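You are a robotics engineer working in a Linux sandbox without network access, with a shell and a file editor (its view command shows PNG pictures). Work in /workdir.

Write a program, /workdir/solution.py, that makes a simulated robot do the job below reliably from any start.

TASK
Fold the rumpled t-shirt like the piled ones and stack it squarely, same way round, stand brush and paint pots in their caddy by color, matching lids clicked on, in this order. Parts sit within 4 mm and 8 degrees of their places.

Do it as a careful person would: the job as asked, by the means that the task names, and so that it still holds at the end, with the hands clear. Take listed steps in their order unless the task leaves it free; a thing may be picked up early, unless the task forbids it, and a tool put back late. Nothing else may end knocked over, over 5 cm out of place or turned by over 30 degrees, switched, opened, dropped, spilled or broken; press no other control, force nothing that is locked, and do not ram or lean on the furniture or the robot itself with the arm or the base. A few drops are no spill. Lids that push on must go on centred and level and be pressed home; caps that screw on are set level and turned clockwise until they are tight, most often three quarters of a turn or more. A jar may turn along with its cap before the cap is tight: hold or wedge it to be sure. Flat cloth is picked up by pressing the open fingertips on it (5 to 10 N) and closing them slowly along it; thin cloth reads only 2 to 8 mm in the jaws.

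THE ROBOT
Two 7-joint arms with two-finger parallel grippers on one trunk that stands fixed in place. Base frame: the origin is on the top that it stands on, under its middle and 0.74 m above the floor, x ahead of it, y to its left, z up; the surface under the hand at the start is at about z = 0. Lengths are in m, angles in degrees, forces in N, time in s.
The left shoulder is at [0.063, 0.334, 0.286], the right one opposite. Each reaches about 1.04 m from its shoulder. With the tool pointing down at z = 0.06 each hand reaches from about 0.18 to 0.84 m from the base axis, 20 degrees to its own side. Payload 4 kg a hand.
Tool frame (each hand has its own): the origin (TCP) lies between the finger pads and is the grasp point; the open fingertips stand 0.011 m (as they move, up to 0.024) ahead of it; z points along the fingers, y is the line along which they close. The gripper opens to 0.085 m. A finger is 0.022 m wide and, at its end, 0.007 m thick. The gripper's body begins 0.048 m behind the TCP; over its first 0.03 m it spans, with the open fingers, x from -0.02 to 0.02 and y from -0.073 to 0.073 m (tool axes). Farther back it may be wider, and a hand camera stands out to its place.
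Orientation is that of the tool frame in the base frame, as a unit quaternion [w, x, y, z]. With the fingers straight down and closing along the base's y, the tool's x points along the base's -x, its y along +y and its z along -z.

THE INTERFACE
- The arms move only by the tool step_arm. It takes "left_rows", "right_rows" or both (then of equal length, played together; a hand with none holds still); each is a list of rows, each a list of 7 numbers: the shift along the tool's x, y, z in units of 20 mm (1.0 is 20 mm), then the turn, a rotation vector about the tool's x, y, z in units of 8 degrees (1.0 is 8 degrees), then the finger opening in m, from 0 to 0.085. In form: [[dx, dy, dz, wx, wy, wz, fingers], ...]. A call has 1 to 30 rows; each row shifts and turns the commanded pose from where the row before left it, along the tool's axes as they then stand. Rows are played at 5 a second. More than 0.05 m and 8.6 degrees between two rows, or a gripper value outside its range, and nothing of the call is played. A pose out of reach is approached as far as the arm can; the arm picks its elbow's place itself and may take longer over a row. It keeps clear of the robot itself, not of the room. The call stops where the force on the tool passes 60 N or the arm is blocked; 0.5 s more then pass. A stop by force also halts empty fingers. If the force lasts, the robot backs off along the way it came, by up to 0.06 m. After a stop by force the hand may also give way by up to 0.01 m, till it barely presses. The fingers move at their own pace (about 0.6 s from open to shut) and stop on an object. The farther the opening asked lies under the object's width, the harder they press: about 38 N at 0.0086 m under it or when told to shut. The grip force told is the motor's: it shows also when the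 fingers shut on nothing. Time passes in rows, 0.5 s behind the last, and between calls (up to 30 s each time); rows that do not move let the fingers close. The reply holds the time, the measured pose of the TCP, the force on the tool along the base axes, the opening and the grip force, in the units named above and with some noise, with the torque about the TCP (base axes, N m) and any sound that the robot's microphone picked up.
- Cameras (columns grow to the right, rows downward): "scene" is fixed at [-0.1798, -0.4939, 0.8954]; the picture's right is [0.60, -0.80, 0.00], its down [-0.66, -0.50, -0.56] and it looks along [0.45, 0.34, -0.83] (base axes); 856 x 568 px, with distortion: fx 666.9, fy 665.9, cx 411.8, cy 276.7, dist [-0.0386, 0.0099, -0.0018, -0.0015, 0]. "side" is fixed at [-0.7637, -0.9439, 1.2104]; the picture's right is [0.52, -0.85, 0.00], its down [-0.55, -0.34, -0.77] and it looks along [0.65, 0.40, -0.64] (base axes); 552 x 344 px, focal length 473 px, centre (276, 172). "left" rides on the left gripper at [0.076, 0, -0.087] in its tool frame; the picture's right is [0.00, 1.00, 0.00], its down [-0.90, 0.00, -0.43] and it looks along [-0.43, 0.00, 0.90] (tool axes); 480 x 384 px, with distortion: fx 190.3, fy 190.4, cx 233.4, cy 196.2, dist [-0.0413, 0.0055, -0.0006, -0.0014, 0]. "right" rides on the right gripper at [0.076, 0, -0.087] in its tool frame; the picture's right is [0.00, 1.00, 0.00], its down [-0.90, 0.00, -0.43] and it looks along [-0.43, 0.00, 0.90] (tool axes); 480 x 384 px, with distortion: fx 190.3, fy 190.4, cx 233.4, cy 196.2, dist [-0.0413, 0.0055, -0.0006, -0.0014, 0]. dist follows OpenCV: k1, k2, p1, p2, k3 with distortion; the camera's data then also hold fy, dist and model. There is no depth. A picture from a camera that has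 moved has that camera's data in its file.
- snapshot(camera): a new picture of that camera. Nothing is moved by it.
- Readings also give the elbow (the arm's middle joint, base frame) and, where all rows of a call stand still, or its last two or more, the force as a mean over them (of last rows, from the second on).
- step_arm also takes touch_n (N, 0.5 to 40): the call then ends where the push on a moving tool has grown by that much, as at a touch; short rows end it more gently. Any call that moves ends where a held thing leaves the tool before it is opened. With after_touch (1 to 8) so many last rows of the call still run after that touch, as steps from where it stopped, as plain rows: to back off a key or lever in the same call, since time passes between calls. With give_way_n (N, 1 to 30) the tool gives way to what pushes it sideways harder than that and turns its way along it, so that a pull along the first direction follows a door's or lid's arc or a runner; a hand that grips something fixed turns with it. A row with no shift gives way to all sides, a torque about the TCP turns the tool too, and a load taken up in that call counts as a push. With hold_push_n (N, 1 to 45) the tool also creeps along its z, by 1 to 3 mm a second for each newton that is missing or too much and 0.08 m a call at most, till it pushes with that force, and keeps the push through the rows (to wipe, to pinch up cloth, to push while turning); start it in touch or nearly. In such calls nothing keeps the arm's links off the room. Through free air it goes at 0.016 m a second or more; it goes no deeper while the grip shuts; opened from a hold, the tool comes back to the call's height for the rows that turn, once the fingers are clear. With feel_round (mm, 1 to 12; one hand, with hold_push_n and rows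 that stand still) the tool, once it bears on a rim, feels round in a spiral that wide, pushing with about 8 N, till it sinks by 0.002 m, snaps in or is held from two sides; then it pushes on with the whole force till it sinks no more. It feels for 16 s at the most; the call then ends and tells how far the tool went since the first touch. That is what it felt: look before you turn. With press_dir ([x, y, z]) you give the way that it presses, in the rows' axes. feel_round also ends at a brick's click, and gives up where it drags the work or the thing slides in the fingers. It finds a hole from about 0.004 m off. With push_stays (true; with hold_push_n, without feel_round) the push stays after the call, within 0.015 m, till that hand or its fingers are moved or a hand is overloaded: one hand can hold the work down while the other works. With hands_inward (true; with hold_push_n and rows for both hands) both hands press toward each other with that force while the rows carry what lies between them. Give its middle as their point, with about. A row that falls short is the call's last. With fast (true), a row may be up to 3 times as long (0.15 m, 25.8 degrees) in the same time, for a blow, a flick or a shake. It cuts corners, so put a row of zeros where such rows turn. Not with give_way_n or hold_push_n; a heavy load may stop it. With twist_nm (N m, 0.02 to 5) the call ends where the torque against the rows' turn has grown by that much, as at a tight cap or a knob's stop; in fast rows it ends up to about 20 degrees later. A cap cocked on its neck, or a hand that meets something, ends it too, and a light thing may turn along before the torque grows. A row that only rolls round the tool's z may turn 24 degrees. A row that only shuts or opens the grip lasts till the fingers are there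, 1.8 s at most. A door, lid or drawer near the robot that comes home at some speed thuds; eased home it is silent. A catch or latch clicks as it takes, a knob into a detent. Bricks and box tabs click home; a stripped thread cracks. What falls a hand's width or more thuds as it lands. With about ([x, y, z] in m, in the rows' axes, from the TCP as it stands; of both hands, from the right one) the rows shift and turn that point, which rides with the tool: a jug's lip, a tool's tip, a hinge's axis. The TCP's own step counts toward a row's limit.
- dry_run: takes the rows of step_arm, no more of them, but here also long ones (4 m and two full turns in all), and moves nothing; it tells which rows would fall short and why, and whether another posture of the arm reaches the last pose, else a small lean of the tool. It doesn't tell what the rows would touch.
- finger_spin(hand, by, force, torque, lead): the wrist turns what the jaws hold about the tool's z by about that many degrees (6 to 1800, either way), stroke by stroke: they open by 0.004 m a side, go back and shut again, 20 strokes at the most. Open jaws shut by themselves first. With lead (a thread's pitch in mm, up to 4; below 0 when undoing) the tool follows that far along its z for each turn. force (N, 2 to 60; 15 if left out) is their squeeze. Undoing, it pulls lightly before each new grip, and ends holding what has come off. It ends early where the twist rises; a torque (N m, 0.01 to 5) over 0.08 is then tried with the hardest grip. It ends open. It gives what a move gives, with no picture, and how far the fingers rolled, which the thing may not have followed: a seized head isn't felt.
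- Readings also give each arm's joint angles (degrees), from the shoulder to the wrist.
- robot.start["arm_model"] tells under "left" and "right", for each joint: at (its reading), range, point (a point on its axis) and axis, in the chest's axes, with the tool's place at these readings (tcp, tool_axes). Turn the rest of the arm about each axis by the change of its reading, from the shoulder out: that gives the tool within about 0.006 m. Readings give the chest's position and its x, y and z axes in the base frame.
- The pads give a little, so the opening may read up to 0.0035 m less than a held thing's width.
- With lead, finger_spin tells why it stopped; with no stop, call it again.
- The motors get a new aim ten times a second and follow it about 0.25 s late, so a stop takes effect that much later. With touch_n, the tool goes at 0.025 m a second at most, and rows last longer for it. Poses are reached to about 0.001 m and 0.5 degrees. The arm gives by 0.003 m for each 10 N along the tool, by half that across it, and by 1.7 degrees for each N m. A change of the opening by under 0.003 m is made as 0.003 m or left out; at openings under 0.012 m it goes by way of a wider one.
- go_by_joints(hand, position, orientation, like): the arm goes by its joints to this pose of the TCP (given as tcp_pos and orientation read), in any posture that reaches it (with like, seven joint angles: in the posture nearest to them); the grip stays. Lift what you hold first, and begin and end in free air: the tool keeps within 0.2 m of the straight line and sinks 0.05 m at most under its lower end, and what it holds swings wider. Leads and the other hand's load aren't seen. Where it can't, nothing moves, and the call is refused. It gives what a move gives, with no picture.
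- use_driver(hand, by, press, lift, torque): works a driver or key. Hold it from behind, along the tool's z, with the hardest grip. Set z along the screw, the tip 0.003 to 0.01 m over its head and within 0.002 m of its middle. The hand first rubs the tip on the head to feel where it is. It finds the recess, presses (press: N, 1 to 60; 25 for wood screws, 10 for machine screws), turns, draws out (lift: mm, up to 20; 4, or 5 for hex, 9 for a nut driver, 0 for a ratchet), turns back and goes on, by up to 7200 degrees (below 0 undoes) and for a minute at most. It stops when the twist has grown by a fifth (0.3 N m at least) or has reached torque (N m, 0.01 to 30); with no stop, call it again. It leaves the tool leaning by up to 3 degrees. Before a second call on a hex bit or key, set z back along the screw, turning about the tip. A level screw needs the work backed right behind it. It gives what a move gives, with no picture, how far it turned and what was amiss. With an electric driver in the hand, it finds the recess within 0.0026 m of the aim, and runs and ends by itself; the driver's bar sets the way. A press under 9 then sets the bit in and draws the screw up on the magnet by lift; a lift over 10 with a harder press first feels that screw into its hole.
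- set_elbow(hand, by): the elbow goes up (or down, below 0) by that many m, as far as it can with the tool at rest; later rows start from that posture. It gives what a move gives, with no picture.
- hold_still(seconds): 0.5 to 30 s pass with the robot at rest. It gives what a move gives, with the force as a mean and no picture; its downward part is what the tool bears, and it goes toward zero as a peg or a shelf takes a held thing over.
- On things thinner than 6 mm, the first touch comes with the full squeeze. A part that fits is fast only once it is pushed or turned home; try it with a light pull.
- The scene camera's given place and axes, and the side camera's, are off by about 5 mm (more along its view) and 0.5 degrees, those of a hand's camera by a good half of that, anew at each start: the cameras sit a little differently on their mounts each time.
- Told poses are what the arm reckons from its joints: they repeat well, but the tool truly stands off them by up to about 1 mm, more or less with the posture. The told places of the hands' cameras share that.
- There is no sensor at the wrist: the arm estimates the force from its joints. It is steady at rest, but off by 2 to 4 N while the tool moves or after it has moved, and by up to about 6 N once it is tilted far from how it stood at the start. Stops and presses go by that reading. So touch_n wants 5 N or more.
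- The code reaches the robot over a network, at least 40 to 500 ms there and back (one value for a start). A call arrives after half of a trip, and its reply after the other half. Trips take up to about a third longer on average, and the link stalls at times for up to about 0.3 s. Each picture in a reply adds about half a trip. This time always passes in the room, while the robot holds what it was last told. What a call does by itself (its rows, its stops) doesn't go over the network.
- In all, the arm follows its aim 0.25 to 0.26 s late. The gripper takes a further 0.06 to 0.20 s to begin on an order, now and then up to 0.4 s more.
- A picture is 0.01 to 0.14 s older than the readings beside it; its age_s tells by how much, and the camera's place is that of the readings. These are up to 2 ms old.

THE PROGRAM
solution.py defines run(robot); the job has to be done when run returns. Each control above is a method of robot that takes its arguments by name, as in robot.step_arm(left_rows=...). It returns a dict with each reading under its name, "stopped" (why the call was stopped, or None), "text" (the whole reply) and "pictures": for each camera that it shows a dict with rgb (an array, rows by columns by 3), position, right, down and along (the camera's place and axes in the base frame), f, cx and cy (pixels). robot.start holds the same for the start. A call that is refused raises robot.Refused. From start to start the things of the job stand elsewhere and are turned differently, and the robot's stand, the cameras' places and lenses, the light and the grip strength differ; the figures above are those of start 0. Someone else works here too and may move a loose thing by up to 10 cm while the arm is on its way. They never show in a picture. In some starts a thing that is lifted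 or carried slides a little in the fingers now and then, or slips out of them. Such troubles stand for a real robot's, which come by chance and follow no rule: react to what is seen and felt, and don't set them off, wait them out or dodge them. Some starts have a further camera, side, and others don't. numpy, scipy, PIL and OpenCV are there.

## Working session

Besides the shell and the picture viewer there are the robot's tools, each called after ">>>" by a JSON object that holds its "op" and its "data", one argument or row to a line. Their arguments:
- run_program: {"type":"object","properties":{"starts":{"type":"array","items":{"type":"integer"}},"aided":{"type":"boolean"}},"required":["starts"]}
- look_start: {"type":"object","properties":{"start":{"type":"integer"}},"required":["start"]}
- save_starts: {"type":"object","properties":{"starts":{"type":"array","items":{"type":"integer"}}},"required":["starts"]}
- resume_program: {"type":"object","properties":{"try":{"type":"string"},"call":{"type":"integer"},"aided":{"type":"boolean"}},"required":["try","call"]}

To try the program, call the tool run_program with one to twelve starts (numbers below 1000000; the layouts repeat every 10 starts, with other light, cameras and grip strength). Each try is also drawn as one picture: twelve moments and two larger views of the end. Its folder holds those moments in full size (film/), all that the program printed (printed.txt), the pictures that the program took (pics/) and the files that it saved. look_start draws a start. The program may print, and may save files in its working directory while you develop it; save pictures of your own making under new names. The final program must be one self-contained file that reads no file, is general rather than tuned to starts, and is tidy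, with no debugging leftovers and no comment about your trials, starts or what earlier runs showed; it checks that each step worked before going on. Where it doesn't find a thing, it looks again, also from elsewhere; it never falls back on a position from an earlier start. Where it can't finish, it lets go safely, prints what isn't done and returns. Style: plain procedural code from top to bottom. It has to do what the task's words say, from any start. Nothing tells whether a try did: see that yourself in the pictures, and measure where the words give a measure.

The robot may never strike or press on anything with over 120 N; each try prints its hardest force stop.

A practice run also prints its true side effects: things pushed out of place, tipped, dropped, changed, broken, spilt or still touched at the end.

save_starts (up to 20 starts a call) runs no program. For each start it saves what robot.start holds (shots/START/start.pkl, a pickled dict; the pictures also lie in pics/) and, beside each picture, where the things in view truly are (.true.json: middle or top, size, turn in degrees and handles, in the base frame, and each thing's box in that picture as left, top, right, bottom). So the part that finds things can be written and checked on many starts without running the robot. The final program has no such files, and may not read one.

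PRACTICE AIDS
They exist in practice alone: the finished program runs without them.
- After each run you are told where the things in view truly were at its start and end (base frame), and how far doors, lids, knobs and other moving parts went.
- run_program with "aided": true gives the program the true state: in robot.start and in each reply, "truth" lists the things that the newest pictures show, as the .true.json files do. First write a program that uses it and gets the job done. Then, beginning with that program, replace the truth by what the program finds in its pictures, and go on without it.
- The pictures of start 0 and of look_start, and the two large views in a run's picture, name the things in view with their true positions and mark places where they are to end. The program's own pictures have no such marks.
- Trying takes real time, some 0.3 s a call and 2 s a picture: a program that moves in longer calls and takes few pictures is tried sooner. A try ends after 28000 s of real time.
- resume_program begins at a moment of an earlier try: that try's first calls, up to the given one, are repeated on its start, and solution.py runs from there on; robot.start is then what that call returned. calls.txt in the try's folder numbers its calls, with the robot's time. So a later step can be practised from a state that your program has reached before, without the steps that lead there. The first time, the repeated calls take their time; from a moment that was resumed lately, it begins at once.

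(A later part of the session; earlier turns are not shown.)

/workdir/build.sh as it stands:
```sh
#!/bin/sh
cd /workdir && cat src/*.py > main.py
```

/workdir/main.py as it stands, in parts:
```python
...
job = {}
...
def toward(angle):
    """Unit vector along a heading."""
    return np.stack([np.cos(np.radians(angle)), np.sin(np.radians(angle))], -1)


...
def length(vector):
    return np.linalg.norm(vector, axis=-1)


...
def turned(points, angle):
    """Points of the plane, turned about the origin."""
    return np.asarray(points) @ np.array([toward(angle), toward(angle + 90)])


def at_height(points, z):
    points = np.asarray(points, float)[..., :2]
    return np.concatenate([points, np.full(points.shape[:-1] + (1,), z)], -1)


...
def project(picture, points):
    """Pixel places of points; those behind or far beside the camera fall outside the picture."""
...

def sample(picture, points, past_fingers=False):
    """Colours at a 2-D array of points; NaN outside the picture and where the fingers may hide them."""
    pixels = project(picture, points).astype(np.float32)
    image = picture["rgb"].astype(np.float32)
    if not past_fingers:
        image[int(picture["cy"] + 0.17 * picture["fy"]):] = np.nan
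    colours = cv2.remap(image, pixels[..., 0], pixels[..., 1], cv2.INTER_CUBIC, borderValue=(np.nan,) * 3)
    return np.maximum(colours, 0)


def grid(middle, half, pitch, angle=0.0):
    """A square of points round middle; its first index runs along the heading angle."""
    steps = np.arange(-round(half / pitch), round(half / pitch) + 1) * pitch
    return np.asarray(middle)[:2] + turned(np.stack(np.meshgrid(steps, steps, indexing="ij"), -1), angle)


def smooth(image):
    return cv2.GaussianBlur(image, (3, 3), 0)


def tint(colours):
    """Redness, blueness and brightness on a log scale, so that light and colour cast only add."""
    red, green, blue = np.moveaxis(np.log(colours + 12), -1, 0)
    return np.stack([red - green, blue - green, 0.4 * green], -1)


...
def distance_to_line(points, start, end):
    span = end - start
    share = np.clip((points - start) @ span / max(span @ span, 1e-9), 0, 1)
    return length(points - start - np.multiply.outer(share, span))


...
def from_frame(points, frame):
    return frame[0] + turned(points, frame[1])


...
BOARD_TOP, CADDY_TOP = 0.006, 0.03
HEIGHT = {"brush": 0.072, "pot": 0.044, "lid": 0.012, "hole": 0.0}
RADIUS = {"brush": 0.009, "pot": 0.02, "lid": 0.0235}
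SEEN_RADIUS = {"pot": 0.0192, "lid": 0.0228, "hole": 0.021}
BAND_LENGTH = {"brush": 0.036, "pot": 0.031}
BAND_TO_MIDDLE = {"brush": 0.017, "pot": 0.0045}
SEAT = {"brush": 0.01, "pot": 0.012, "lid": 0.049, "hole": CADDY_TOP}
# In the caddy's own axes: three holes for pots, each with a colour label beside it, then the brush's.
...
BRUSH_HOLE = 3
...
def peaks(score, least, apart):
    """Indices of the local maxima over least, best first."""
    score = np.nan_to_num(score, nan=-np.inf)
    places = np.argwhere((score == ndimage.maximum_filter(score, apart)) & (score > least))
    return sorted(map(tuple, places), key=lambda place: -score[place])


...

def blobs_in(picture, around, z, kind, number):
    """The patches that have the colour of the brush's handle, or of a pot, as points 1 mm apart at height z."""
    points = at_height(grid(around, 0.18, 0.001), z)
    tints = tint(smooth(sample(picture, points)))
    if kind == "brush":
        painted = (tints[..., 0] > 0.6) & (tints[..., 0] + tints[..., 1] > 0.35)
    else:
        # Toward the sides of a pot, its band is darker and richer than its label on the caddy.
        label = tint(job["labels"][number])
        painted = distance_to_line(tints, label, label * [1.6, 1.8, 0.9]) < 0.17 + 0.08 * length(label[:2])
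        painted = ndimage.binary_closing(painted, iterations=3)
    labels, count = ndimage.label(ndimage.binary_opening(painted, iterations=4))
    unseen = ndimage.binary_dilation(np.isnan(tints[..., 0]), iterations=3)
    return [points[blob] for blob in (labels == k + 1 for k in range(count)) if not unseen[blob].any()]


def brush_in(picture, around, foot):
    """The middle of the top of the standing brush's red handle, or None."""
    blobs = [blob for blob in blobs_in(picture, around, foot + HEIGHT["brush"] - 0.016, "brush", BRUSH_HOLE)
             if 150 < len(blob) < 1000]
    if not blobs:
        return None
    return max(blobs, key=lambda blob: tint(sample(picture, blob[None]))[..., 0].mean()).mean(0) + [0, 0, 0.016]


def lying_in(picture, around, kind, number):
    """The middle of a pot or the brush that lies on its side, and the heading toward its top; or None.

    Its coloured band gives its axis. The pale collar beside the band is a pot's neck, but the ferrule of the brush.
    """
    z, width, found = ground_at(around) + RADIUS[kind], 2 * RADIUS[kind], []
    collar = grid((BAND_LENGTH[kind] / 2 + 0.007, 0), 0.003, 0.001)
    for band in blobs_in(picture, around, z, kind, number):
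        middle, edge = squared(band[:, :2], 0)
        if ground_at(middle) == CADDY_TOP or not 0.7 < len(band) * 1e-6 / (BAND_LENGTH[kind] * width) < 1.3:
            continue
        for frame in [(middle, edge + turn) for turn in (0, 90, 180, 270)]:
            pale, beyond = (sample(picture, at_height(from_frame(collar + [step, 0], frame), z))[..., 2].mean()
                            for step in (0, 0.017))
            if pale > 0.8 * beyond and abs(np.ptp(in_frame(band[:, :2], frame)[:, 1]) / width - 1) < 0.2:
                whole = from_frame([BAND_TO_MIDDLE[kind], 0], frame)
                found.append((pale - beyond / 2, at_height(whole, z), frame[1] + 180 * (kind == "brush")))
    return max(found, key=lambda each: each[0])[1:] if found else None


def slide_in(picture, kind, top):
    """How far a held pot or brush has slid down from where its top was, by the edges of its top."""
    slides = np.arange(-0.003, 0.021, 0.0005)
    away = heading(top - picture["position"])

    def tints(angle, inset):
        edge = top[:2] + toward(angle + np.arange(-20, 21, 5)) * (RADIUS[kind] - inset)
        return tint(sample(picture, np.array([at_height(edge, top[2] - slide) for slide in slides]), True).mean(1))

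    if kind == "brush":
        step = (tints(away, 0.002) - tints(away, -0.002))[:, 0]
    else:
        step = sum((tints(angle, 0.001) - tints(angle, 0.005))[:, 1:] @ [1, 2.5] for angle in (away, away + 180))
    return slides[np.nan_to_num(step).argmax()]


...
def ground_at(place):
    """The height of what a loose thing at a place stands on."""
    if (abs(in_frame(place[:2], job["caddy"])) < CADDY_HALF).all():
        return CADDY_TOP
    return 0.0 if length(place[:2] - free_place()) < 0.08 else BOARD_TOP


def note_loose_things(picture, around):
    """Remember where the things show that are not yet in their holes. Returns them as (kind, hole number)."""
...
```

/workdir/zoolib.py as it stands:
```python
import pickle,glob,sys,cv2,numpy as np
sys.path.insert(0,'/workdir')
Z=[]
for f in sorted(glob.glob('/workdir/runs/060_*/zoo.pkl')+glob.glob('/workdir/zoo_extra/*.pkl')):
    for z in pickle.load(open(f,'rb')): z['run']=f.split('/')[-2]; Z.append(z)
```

```bash
cd /workdir; python3 - <<'E'
p='src/c_paint_see.py'
s=open(p).read()
a=s.index('def blobs_in('); b=s.index('def slide_in(')
new='''def brush_in(picture, around, foot):
    """The middle of the top of the brush's red handle, supposing that it stands upright; or None."""
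    points = at_height(grid(around, 0.18, 0.001), foot + HEIGHT["brush"] - 0.016)
    tints = tint(smooth(sample(picture, points)))
    labels, count = ndimage.label(ndimage.binary_opening(paint_likeness(tints, "brush", BRUSH_HOLE) > 0, iterations=4))
    unseen = ndimage.binary_dilation(np.isnan(tints[..., 0]), iterations=3)
    blobs = [blob for blob in (labels == k + 1 for k in range(count)) if 150 < blob.sum() < 1000 and not unseen[blob].any()]
    if not blobs:
        return None
    return points[max(blobs, key=lambda blob: tints[blob, 0].mean())].mean(0) + [0, 0, 0.016]


def paint_likeness(tints, kind, number):
    """How much tints look like a thing's paint: over 0 where they do. Glare pales it, and shade makes it richer."""
    if kind == "brush":
        return 5 * np.minimum(tints[..., 0] - 0.6, tints[..., 0] + tints[..., 1] - 0.35)
    label = tint(job["labels"][number])
    miss = distance_to_line(tints, label * [0.9, 0.75, 1.02], label * [1.5, 1.6, 0.92])
    return 2.5 * (1 - miss / (0.15 + 0.08 * length(label[:2])))


def likeness_in(picture, kind, number):
    """For each pixel, how much it looks like a thing's paint, and how pale it is; both up to 1.

    The fingers and the other thing of that colour count for nothing.
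    """
    colours, fingers = smooth(picture["rgb"].astype(np.float32)), first_finger_row(picture)
    blue = np.log(colours[..., 2] + 12)
    pale = 1.2 + 4 * (blue - np.percentile(blue[:fingers], 90))
    likeness = np.clip(np.dstack([paint_likeness(tint(colours), kind, number), pale]), -0.7, 1).astype(np.float32)
    hidden = np.zeros(blue.shape, np.uint8)
    hidden[fingers:] = 1
    for (other, its_number), top in job["last seen"].items():
        if other != kind and its_number == number:
            rim = top[:2] + toward(np.arange(0, 360, 15)) * (RADIUS[other] + 0.001)
            outline = project(picture, np.r_[at_height(rim, top[2]), at_height(rim, ground_at(top))])
            cv2.fillConvexPoly(hidden, cv2.convexHull(outline.astype(np.int32)), 1)
    return np.minimum(likeness, 1 - hidden[..., None])


def patches_in(picture, around, kind, number):
    """The places where a patch of a thing's colour shows that is no larger than the thing, best first."""
    points = at_height(grid(around, 0.18, 0.002), CADDY_TOP)
    paint = cv2.remap(likeness_in(picture, kind, number), project(picture, points).astype(np.float32), None, cv2.INTER_LINEAR)
    near, far = (ndimage.uniform_filter(np.maximum(paint[..., 0], 0), size) for size in (15, 61))
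    return [points[place] for place in peaks(near, 0.25, 25) if far[place] < 0.2]


def surface_of(kind):
    """Patches that cover a thing, in its own axes: their places, their normals scaled by their size, and their looks."""
    radius, step, patches = RADIUS[kind], 0.002, []
    for spoke in at_height(toward(np.arange(0, 360, 12)), 0):
        for start, end, *looks in SECTIONS[kind]:
            patches += [np.r_[radius * spoke + [0, 0, z], radius * spoke, looks] for z in np.arange(start + step / 2, end, step)]
        for out in np.arange(radius - step / 2, 0, -step):
            top = (1, 0) if out < radius - step else SECTIONS[kind][-1][2:]
            for side, looks in ((-1, SECTIONS[kind][0][2:]), (1, top)):
                patches.append(np.r_[out * spoke + [0, 0, side * HEIGHT[kind] / 2], 0, 0, side * out, looks])
    return np.split(np.array(patches), [3, 6], 1)


def lie_in(pictures, around, kind, number):
    """Fit a thing's shape to pictures from several sides: its middle and its axis, or None if it is not there."""
    places, normals, looks = surface_of(kind)
    likenesses = [likeness_in(picture, kind, number) for picture in pictures]

    def agreement(guesses):
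        """For each guess (its middle, and its tilt about x and y): the likeness summed over what shows, and how much shows."""
        turns = Rotation.from_rotvec(at_height(guesses[:, 3:], 0)).inv().as_matrix()
        alike = shown = 0
        for picture, likeness in zip(pictures, likenesses):
            sight = (picture["position"] - guesses[:, :3])[:, None]
            sizes = np.maximum((normals @ turns * sight).sum(2), 0) / length(sight) ** 3
            pixels = project(picture, places @ turns + guesses[:, None, :3]).astype(np.float32)
            alike += (sizes[..., None] * looks * cv2.remap(likeness, pixels, None, cv2.INTER_LINEAR)).sum(1)
            shown += sizes @ abs(looks)
        return alike, shown

    chance, spread = np.random.default_rng(0), np.array([0.01, 0.01, 0.015, 1.2, 1.2])
    guesses = chance.normal([*around[:2], 0.035, 0, 0], spread, (2000, 5))
    for narrowing in 0.4 * 0.8 ** np.arange(14):
        best = guesses[np.argsort(-agreement(guesses)[0].sum(1))[:40]]
        guesses = np.r_[best, chance.normal(np.repeat(best, 8, 0), spread * narrowing)]
    alike, shown = agreement(best[:1])
    axis = Rotation.from_rotvec([*best[0, 3:], 0]).apply([0, 0, 1])
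    job["dbg"] = (alike / np.maximum(shown, 1e-9))[0]
    return best[0, :3], -axis if kind == "lid" and axis[2] < 0 else axis


'''
s=s[:a]+new+s[b:]
s=s.replace('''BAND_LENGTH = {"brush": 0.036, "pot": 0.031}
BAND_TO_MIDDLE = {"brush": 0.017, "pot": 0.0045}
''','''# Along a thing's axis, from its middle: where a section begins and ends, and how painted and how pale it looks.
SECTIONS = {"brush": [(-0.036, -0.02, 0, -0.5), (-0.02, 0, 0, 0.5), (0, 0.036, 1, 0)],
            "pot": [(-0.022, -0.02, 0, 1), (-0.02, 0.011, 1, 0), (0.011, 0.022, 0, 1)],
            "lid": [(-0.006, 0.006, 1, 0)]}
''')
open(p,'w').write(s)
p='src/a_core.py'
s=open(p).read()
s=s.replace('''def sample(picture, points, past_fingers=False):''','''def first_finger_row(picture):
    return int(picture["cy"] + 0.17 * picture["fy"])


def sample(picture, points, past_fingers=False):''')
s=s.replace('''image[int(picture["cy"] + 0.17 * picture["fy"]):] = np.nan''','''image[first_finger_row(picture):] = np.nan''')
open(p,'w').write(s)
E
./build.sh; cat > t31.py <<'E'
from zoolib import *
from main import *
import time
np.set_printoptions(precision=2,suppress=True,linewidth=200)
part=int(sys.argv[1])
for i in range(part,len(Z),2):
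    z=Z[i]; job.update(z['job']); c=np.array(z['truth']['centre']); kind,number=z['kind'],z['number']
    around=job['caddy'][0]+turned([0,-0.05],job['caddy'][1])
    f=note_loose_things(z['pics'][0],around)
    P=patches_in(z['pics'][0],around,kind,number)
    f2=note_loose_things(z['pics'][1],c)
    P2=patches_in(z['pics'][1],c,kind,number)
    d=lambda L:[int(1000*length(p[:2]-c[:2])) for p in L]
    m,ax=lie_in(z['pics'][1:],P2[0] if P2 and d(P2)[0]<25 else c,kind,number)
    tt=z['truth']['tilt']; tt=min(tt,180-tt) if kind=='lid' else tt
    print('%2d'%i,kind,number,'wide disc',d([f[kind,number]]) if (kind,number) in f else '-','patch',d(P),'close disc',d([f2[kind,number]]) if (kind,number) in f2 else '-','patch',d(P2),'| err',((m-c)*1000).round(),'tilt %d/%d'%(np.degrees(np.arccos(ax[2])),tt),'share',job['dbg'])
    for p in P2:
        if length(p[:2]-c[:2])>0.03 and length(p[:2]-c[:2])<0.1:
            m,ax=lie_in(z['pics'][1:],p,kind,number); print('      false at',d([p]),'->',d([m]),m[2].round(3),job['dbg'])
E
(python3 t31.py 0 > /tmp/a.txt & python3 t31.py 1 > /tmp/b.txt; wait); cat /tmp/a.txt /tmp/b.txt
```

```text
 0 pot 0 wide disc - patch [] close disc [1] patch [2] | err [ 1. -2.  0.] tilt 2/0 share [ 0.42 -0.01]
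 2 pot 2 wide disc - patch [0] close disc - patch [2] | err [ 0. -2. -0.] tilt 94/90 share [0.82 0.23]
 4 lid 0 wide disc - patch [9] close disc - patch [10] | err [-0.  0.  0.] tilt 49/51 share [0.58 0.  ]
 6 pot 2 wide disc - patch [8] close disc - patch [13] | err [-3.  1.  3.] tilt 62/49 share [0.52 0.3 ]
 8 pot 0 wide disc - patch [11] close disc - patch [20, 15, 17, 18] | err [-2. -1.  2.] tilt 57/51 share [ 0.73 -0.05]
10 lid 1 wide disc - patch [3, 211, 210, 209, 208, 213, 212, 211, 209, 215, 213, 212, 211] close disc - patch [0] | err [ 4.  0. -5.] tilt 44/52 share [0.77 0.  ]
12 pot 1 wide disc - patch [1] close disc - patch [2] | err [-1.  0.  0.] tilt 94/90 share [0.69 0.13]
14 lid 0 wide disc [2] patch [5, 76, 78, 76, 78, 76, 78] close disc [1] patch [4, 76, 78, 77, 79] | err [-0.  0.  4.] tilt 7/0 share [0.92 0.  ]
      false at [76] -> [81] 0.01 [0.05 0.  ]
      false at [78] -> [81] 0.01 [0.05 0.  ]
      false at [77] -> [80] 0.011 [0.05 0.  ]
      false at [79] -> [81] 0.01 [0.05 0.  ]
16 lid 2 wide disc [1] patch [4] close disc [1] patch [4] | err [ 0. -0.  1.] tilt 13/0 share [0.82 0.  ]
18 pot 1 wide disc - patch [12, 208, 208, 207, 207, 207, 207, 206, 206, 32] close disc [1] patch [8, 42] | err [ 2.  1. -0.] tilt 2/0 share [ 0.72 -0.05]
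      false at [42] -> [3] 0.047 [ 0.52 -0.48]
20 brush 3 wide disc [13] patch [20] close disc [13] patch [18] | err [-19. -22.  20.] tilt 123/44 share [0.8  0.04]
22 lid 1 wide disc [1] patch [5] close disc [0] patch [8] | err [ 1. -1. -4.] tilt 30/0 share [0.6 0. ]
24 pot 2 wide disc - patch [10] close disc [0] patch [6, 7] | err [-0. -1.  0.] tilt 3/0 share [0.69 0.16]
26 pot 0 wide disc - patch [] close disc [0] patch [2] | err [-1. -1. -0.] tilt 2/0 share [0.57 0.07]
28 lid 1 wide disc - patch [12, 14] close disc - patch [17] | err [ 4.  1. -6.] tilt 88/77 share [0.38 0.  ]
30 pot 0 wide disc - patch [4] close disc - patch [4] | err [-2. -0.  1.] tilt 93/90 share [0.65 0.24]
32 pot 2 wide disc [9] patch [13] close disc - patch [114, 112, 111, 14] | err [-1. -1. -0.] tilt 17/20 share [ 0.31 -0.2 ]
34 lid 0 wide disc - patch [9] close disc - patch [8] | err [-1.  1. -0.] tilt 38/40 share [0.72 0.  ]
36 lid 2 wide disc - patch [5] close disc - patch [4] | err [ 0.  1. -0.] tilt 54/55 share [0.88 0.  ]
 1 pot 1 wide disc - patch [11, 50] close disc [1] patch [49, 25] | err [ 1. -1. -0.] tilt 1/0 share [0.51 0.06]
      false at [49] -> [42] 0.021 [ 0.28 -0.66]
 3 brush 3 wide disc [21] patch [11, 13, 12, 14] close disc [15] patch [15] | err [-2. -1.  1.] tilt 108/98 share [0.72 0.34]
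 5 lid 1 wide disc [3] patch [4] close disc [0] patch [0] | err [ 1. -1. -3.] tilt 30/25 share [0.92 0.  ]
 7 pot 1 wide disc - patch [1, 119, 118, 118, 118, 117, 117, 117, 117] close disc - patch [5] | err [0. 0. 0.] tilt 95/90 share [0.58 0.33]
 9 lid 0 wide disc [1] patch [7] close disc [0] patch [6] | err [-0. -1.  4.] tilt 11/0 share [0.69 0.  ]
11 pot 2 wide disc - patch [1] close disc - patch [2] | err [ 0. -1. -0.] tilt 92/90 share [0.82 0.06]
13 pot 0 wide disc - patch [2] close disc - patch [4] | err [ 1. -2. -1.] tilt 91/90 share [0.66 0.4 ]
15 lid 1 wide disc - patch [4] close disc - patch [5] | err [ 1.  0. -3.] tilt 51/48 share [0.46 0.  ]
17 pot 0 wide disc - patch [12] close disc - patch [14, 15, 18] | err [ 1. -0.  1.] tilt 50/50 share [0.73 0.01]
19 pot 2 wide disc - patch [12, 10] close disc - patch [15] | err [ 0. -1.  1.] tilt 49/50 share [ 0.61 -0.08]
21 lid 0 wide disc - patch [9] close disc [2] patch [7] | err [-2.  0.  2.] tilt 41/39 share [0.53 0.  ]
23 lid 2 wide disc - patch [1] close disc - patch [2] | err [ 1.  0. -1.] tilt 50/51 share [0.9 0. ]
25 pot 1 wide disc - patch [1, 114, 114, 113, 113, 113, 112, 112, 112] close disc - patch [8, 88] | err [-0. -0. -1.] tilt 96/90 share [0.51 0.35]
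      false at [88] -> [140] 0.057 [-0.7   0.87]
27 lid 0 wide disc [1] patch [2] close disc [0] patch [4] | err [ 0. -2.  3.] tilt 11/0 share [0.83 0.  ]
29 lid 2 wide disc - patch [9] close disc - patch [7] | err [ 0. -1. -0.] tilt 48/48 share [0.56 0.  ]
31 pot 1 wide disc - patch [12, 234, 233, 233, 233, 233, 233, 233, 186, 185, 183, 187, 186, 184] close disc - patch [15] | err [-0.  0. -0.] tilt 56/56 share [0.51 0.17]
33 brush 3 wide disc - patch [26, 25] close disc [0] patch [10, 8, 6, 10, 8, 6, 10, 8, 7, 11, 10, 8, 12, 11, 10] | err [-15.  -1.  20.] tilt 144/0 share [0.57 0.2 ]
35 lid 1 wide disc [0] patch [4] close disc [1] patch [5] | err [-0. -1. -2.] tilt 30/0 share [0.65 0.  ]
```

```bash
cd /workdir; cat > t32.py <<'E'
from zoolib import *
from main import *
np.set_printoptions(precision=3,suppress=True,linewidth=200)
ims=[]
for i in (10,18,31,7,25,14,32,1):
    z=Z[i]; job.update(z['job']); c=np.array(z['truth']['centre']); kind,number=z['kind'],z['number']
    k=1 if i in(32,1) else 0; p=z['pics'][k]
    around=c if k else job['caddy'][0]+turned([0,-0.05],job['caddy'][1]); note_loose_things(p,around)
    im=p['rgb'][...,::-1].copy(); L=likeness_in(p,kind,number)
    for q in patches_in(p,around,kind,number): cv2.circle(im,tuple(project(p,q).astype(int).tolist()),8,(255,0,0),1)
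    if i==10:
        for a in (0.15,0.2,0.25): cv2.polylines(im,[project(p,at_height(from_frame(np.c_[np.full(9,a),np.linspace(-0.2,0.2,9)],job['caddy']),0)).astype(np.int32)],False,(0,255,255))
    ims.append(np.vstack([im[:290],np.repeat((L[:230,:,:1]*127+128).astype(np.uint8),3,2)]))
cv2.imwrite('v/a.png',np.vstack([np.hstack(ims[:4]),np.hstack(ims[4:])]))
E
python3 t32.py
```

```text
(no output)
```

View /workdir/v/a.png

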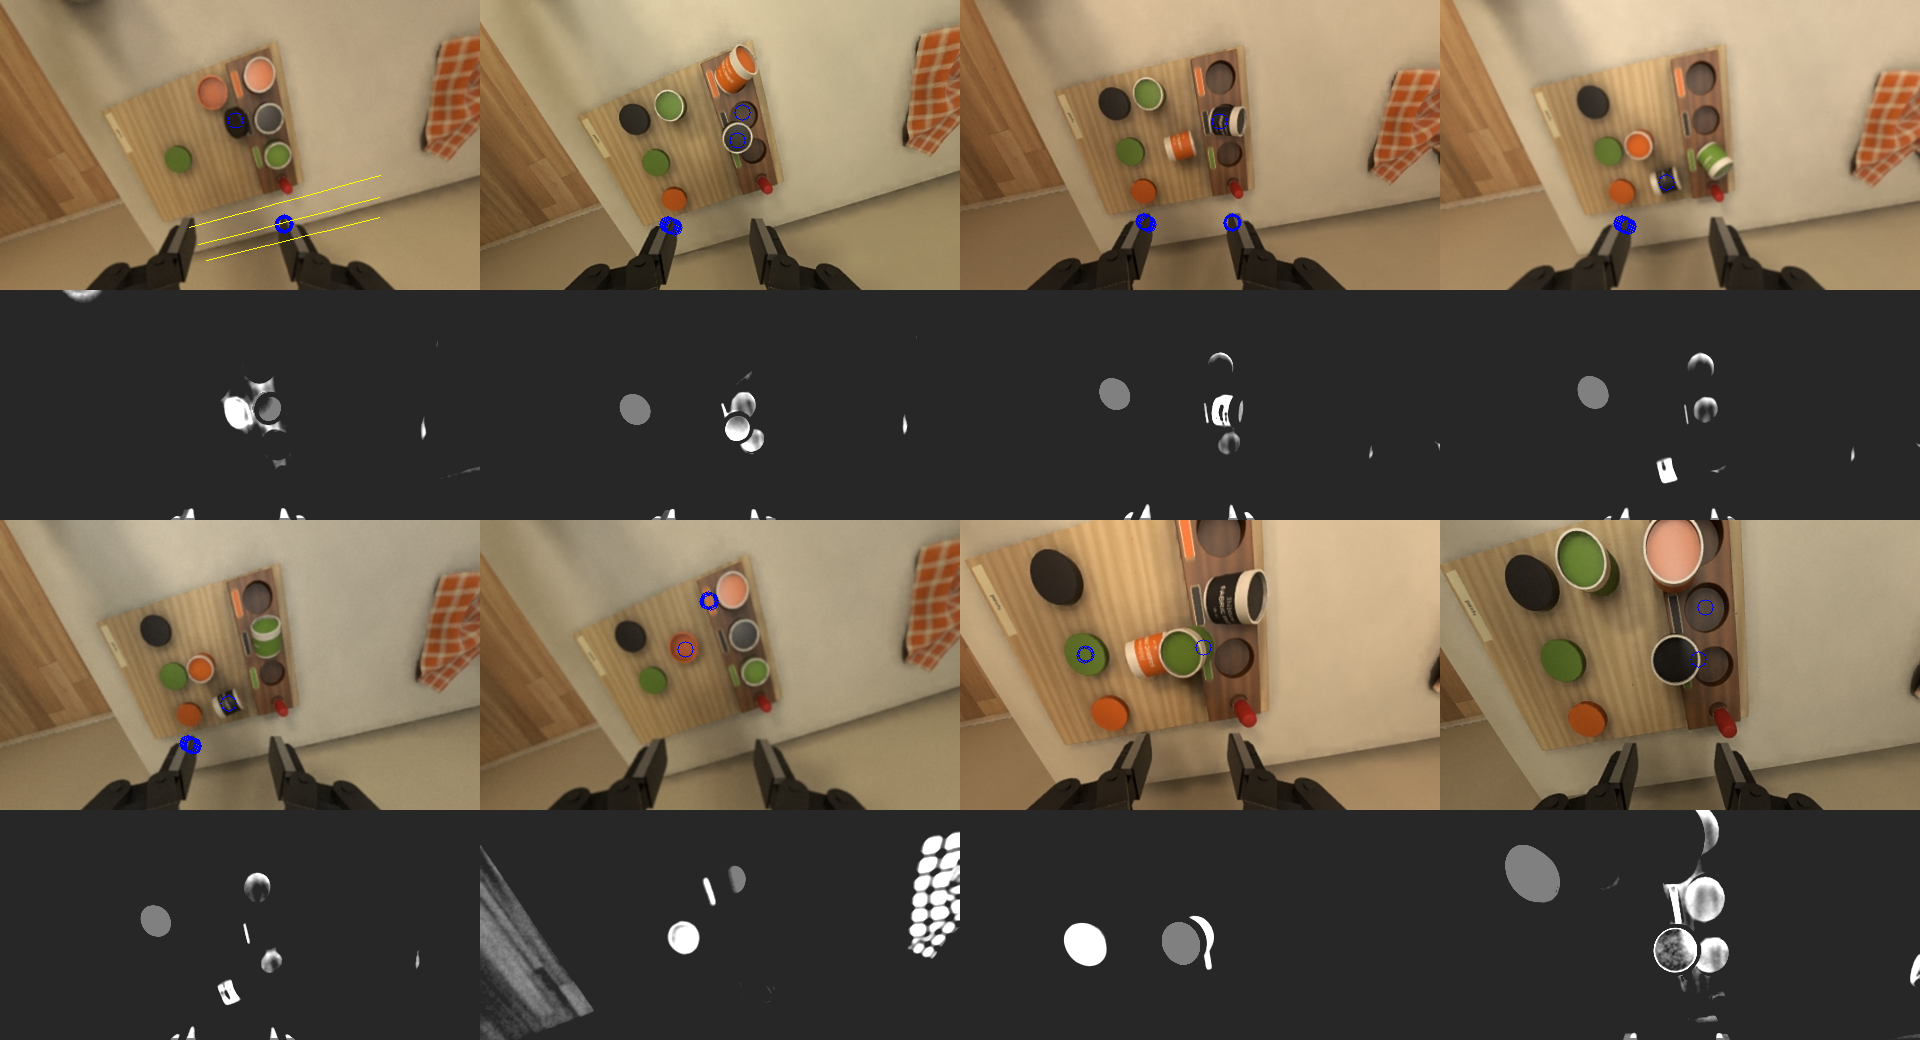

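```bash
cd /workdir; ls; wc -l src/*.py; cat build.sh
```

```text
__pycache__
build.sh
carry.py
dev.py
devinit.py
dry1.py
dry2.py
dry3.py
evmax.py
exp1.py
exp2.py
fitdev.py
full.py
last.py
lay_view.sh
lib.py
main.py
main_047.py
main_059.py
mont.py
paint.py
pics
review.py
rows.py
runs
seq.py
seq2.py
shirt.py
shots
show.py
solution.py
spy.py
src
src_old1
src_old2
src_old3
src_old4
src_old5
src_old6
src_old7
src_old8
stackview.py
stages.py
start0
t1.py
t10.py
t11.py
t12.py
t13.py
t14.py
t15.py
t16.py
t17.py
t18.py
t19.py
t2.py
t20.py
t21.py
t22.py
t23.py
t24.py
t25.py
t26.py
t27.py
t28.py
t29.py
t3.py
t30.py
t31.py
t32.py
t4.py
t5.py
t6.py
t7.py
t8.py
t9.py
v
viz.py
zoo.py
zoolib.py
  249 src/a_core.py
  145 src/b1_shirt_see.py
  424 src/b2_shirt_do.py
  263 src/c_paint_see.py
  395 src/d_paint_do.py
   28 src/z_run.py
 1504 total
#!/bin/sh
cd /workdir && cat src/*.py > main.py
```

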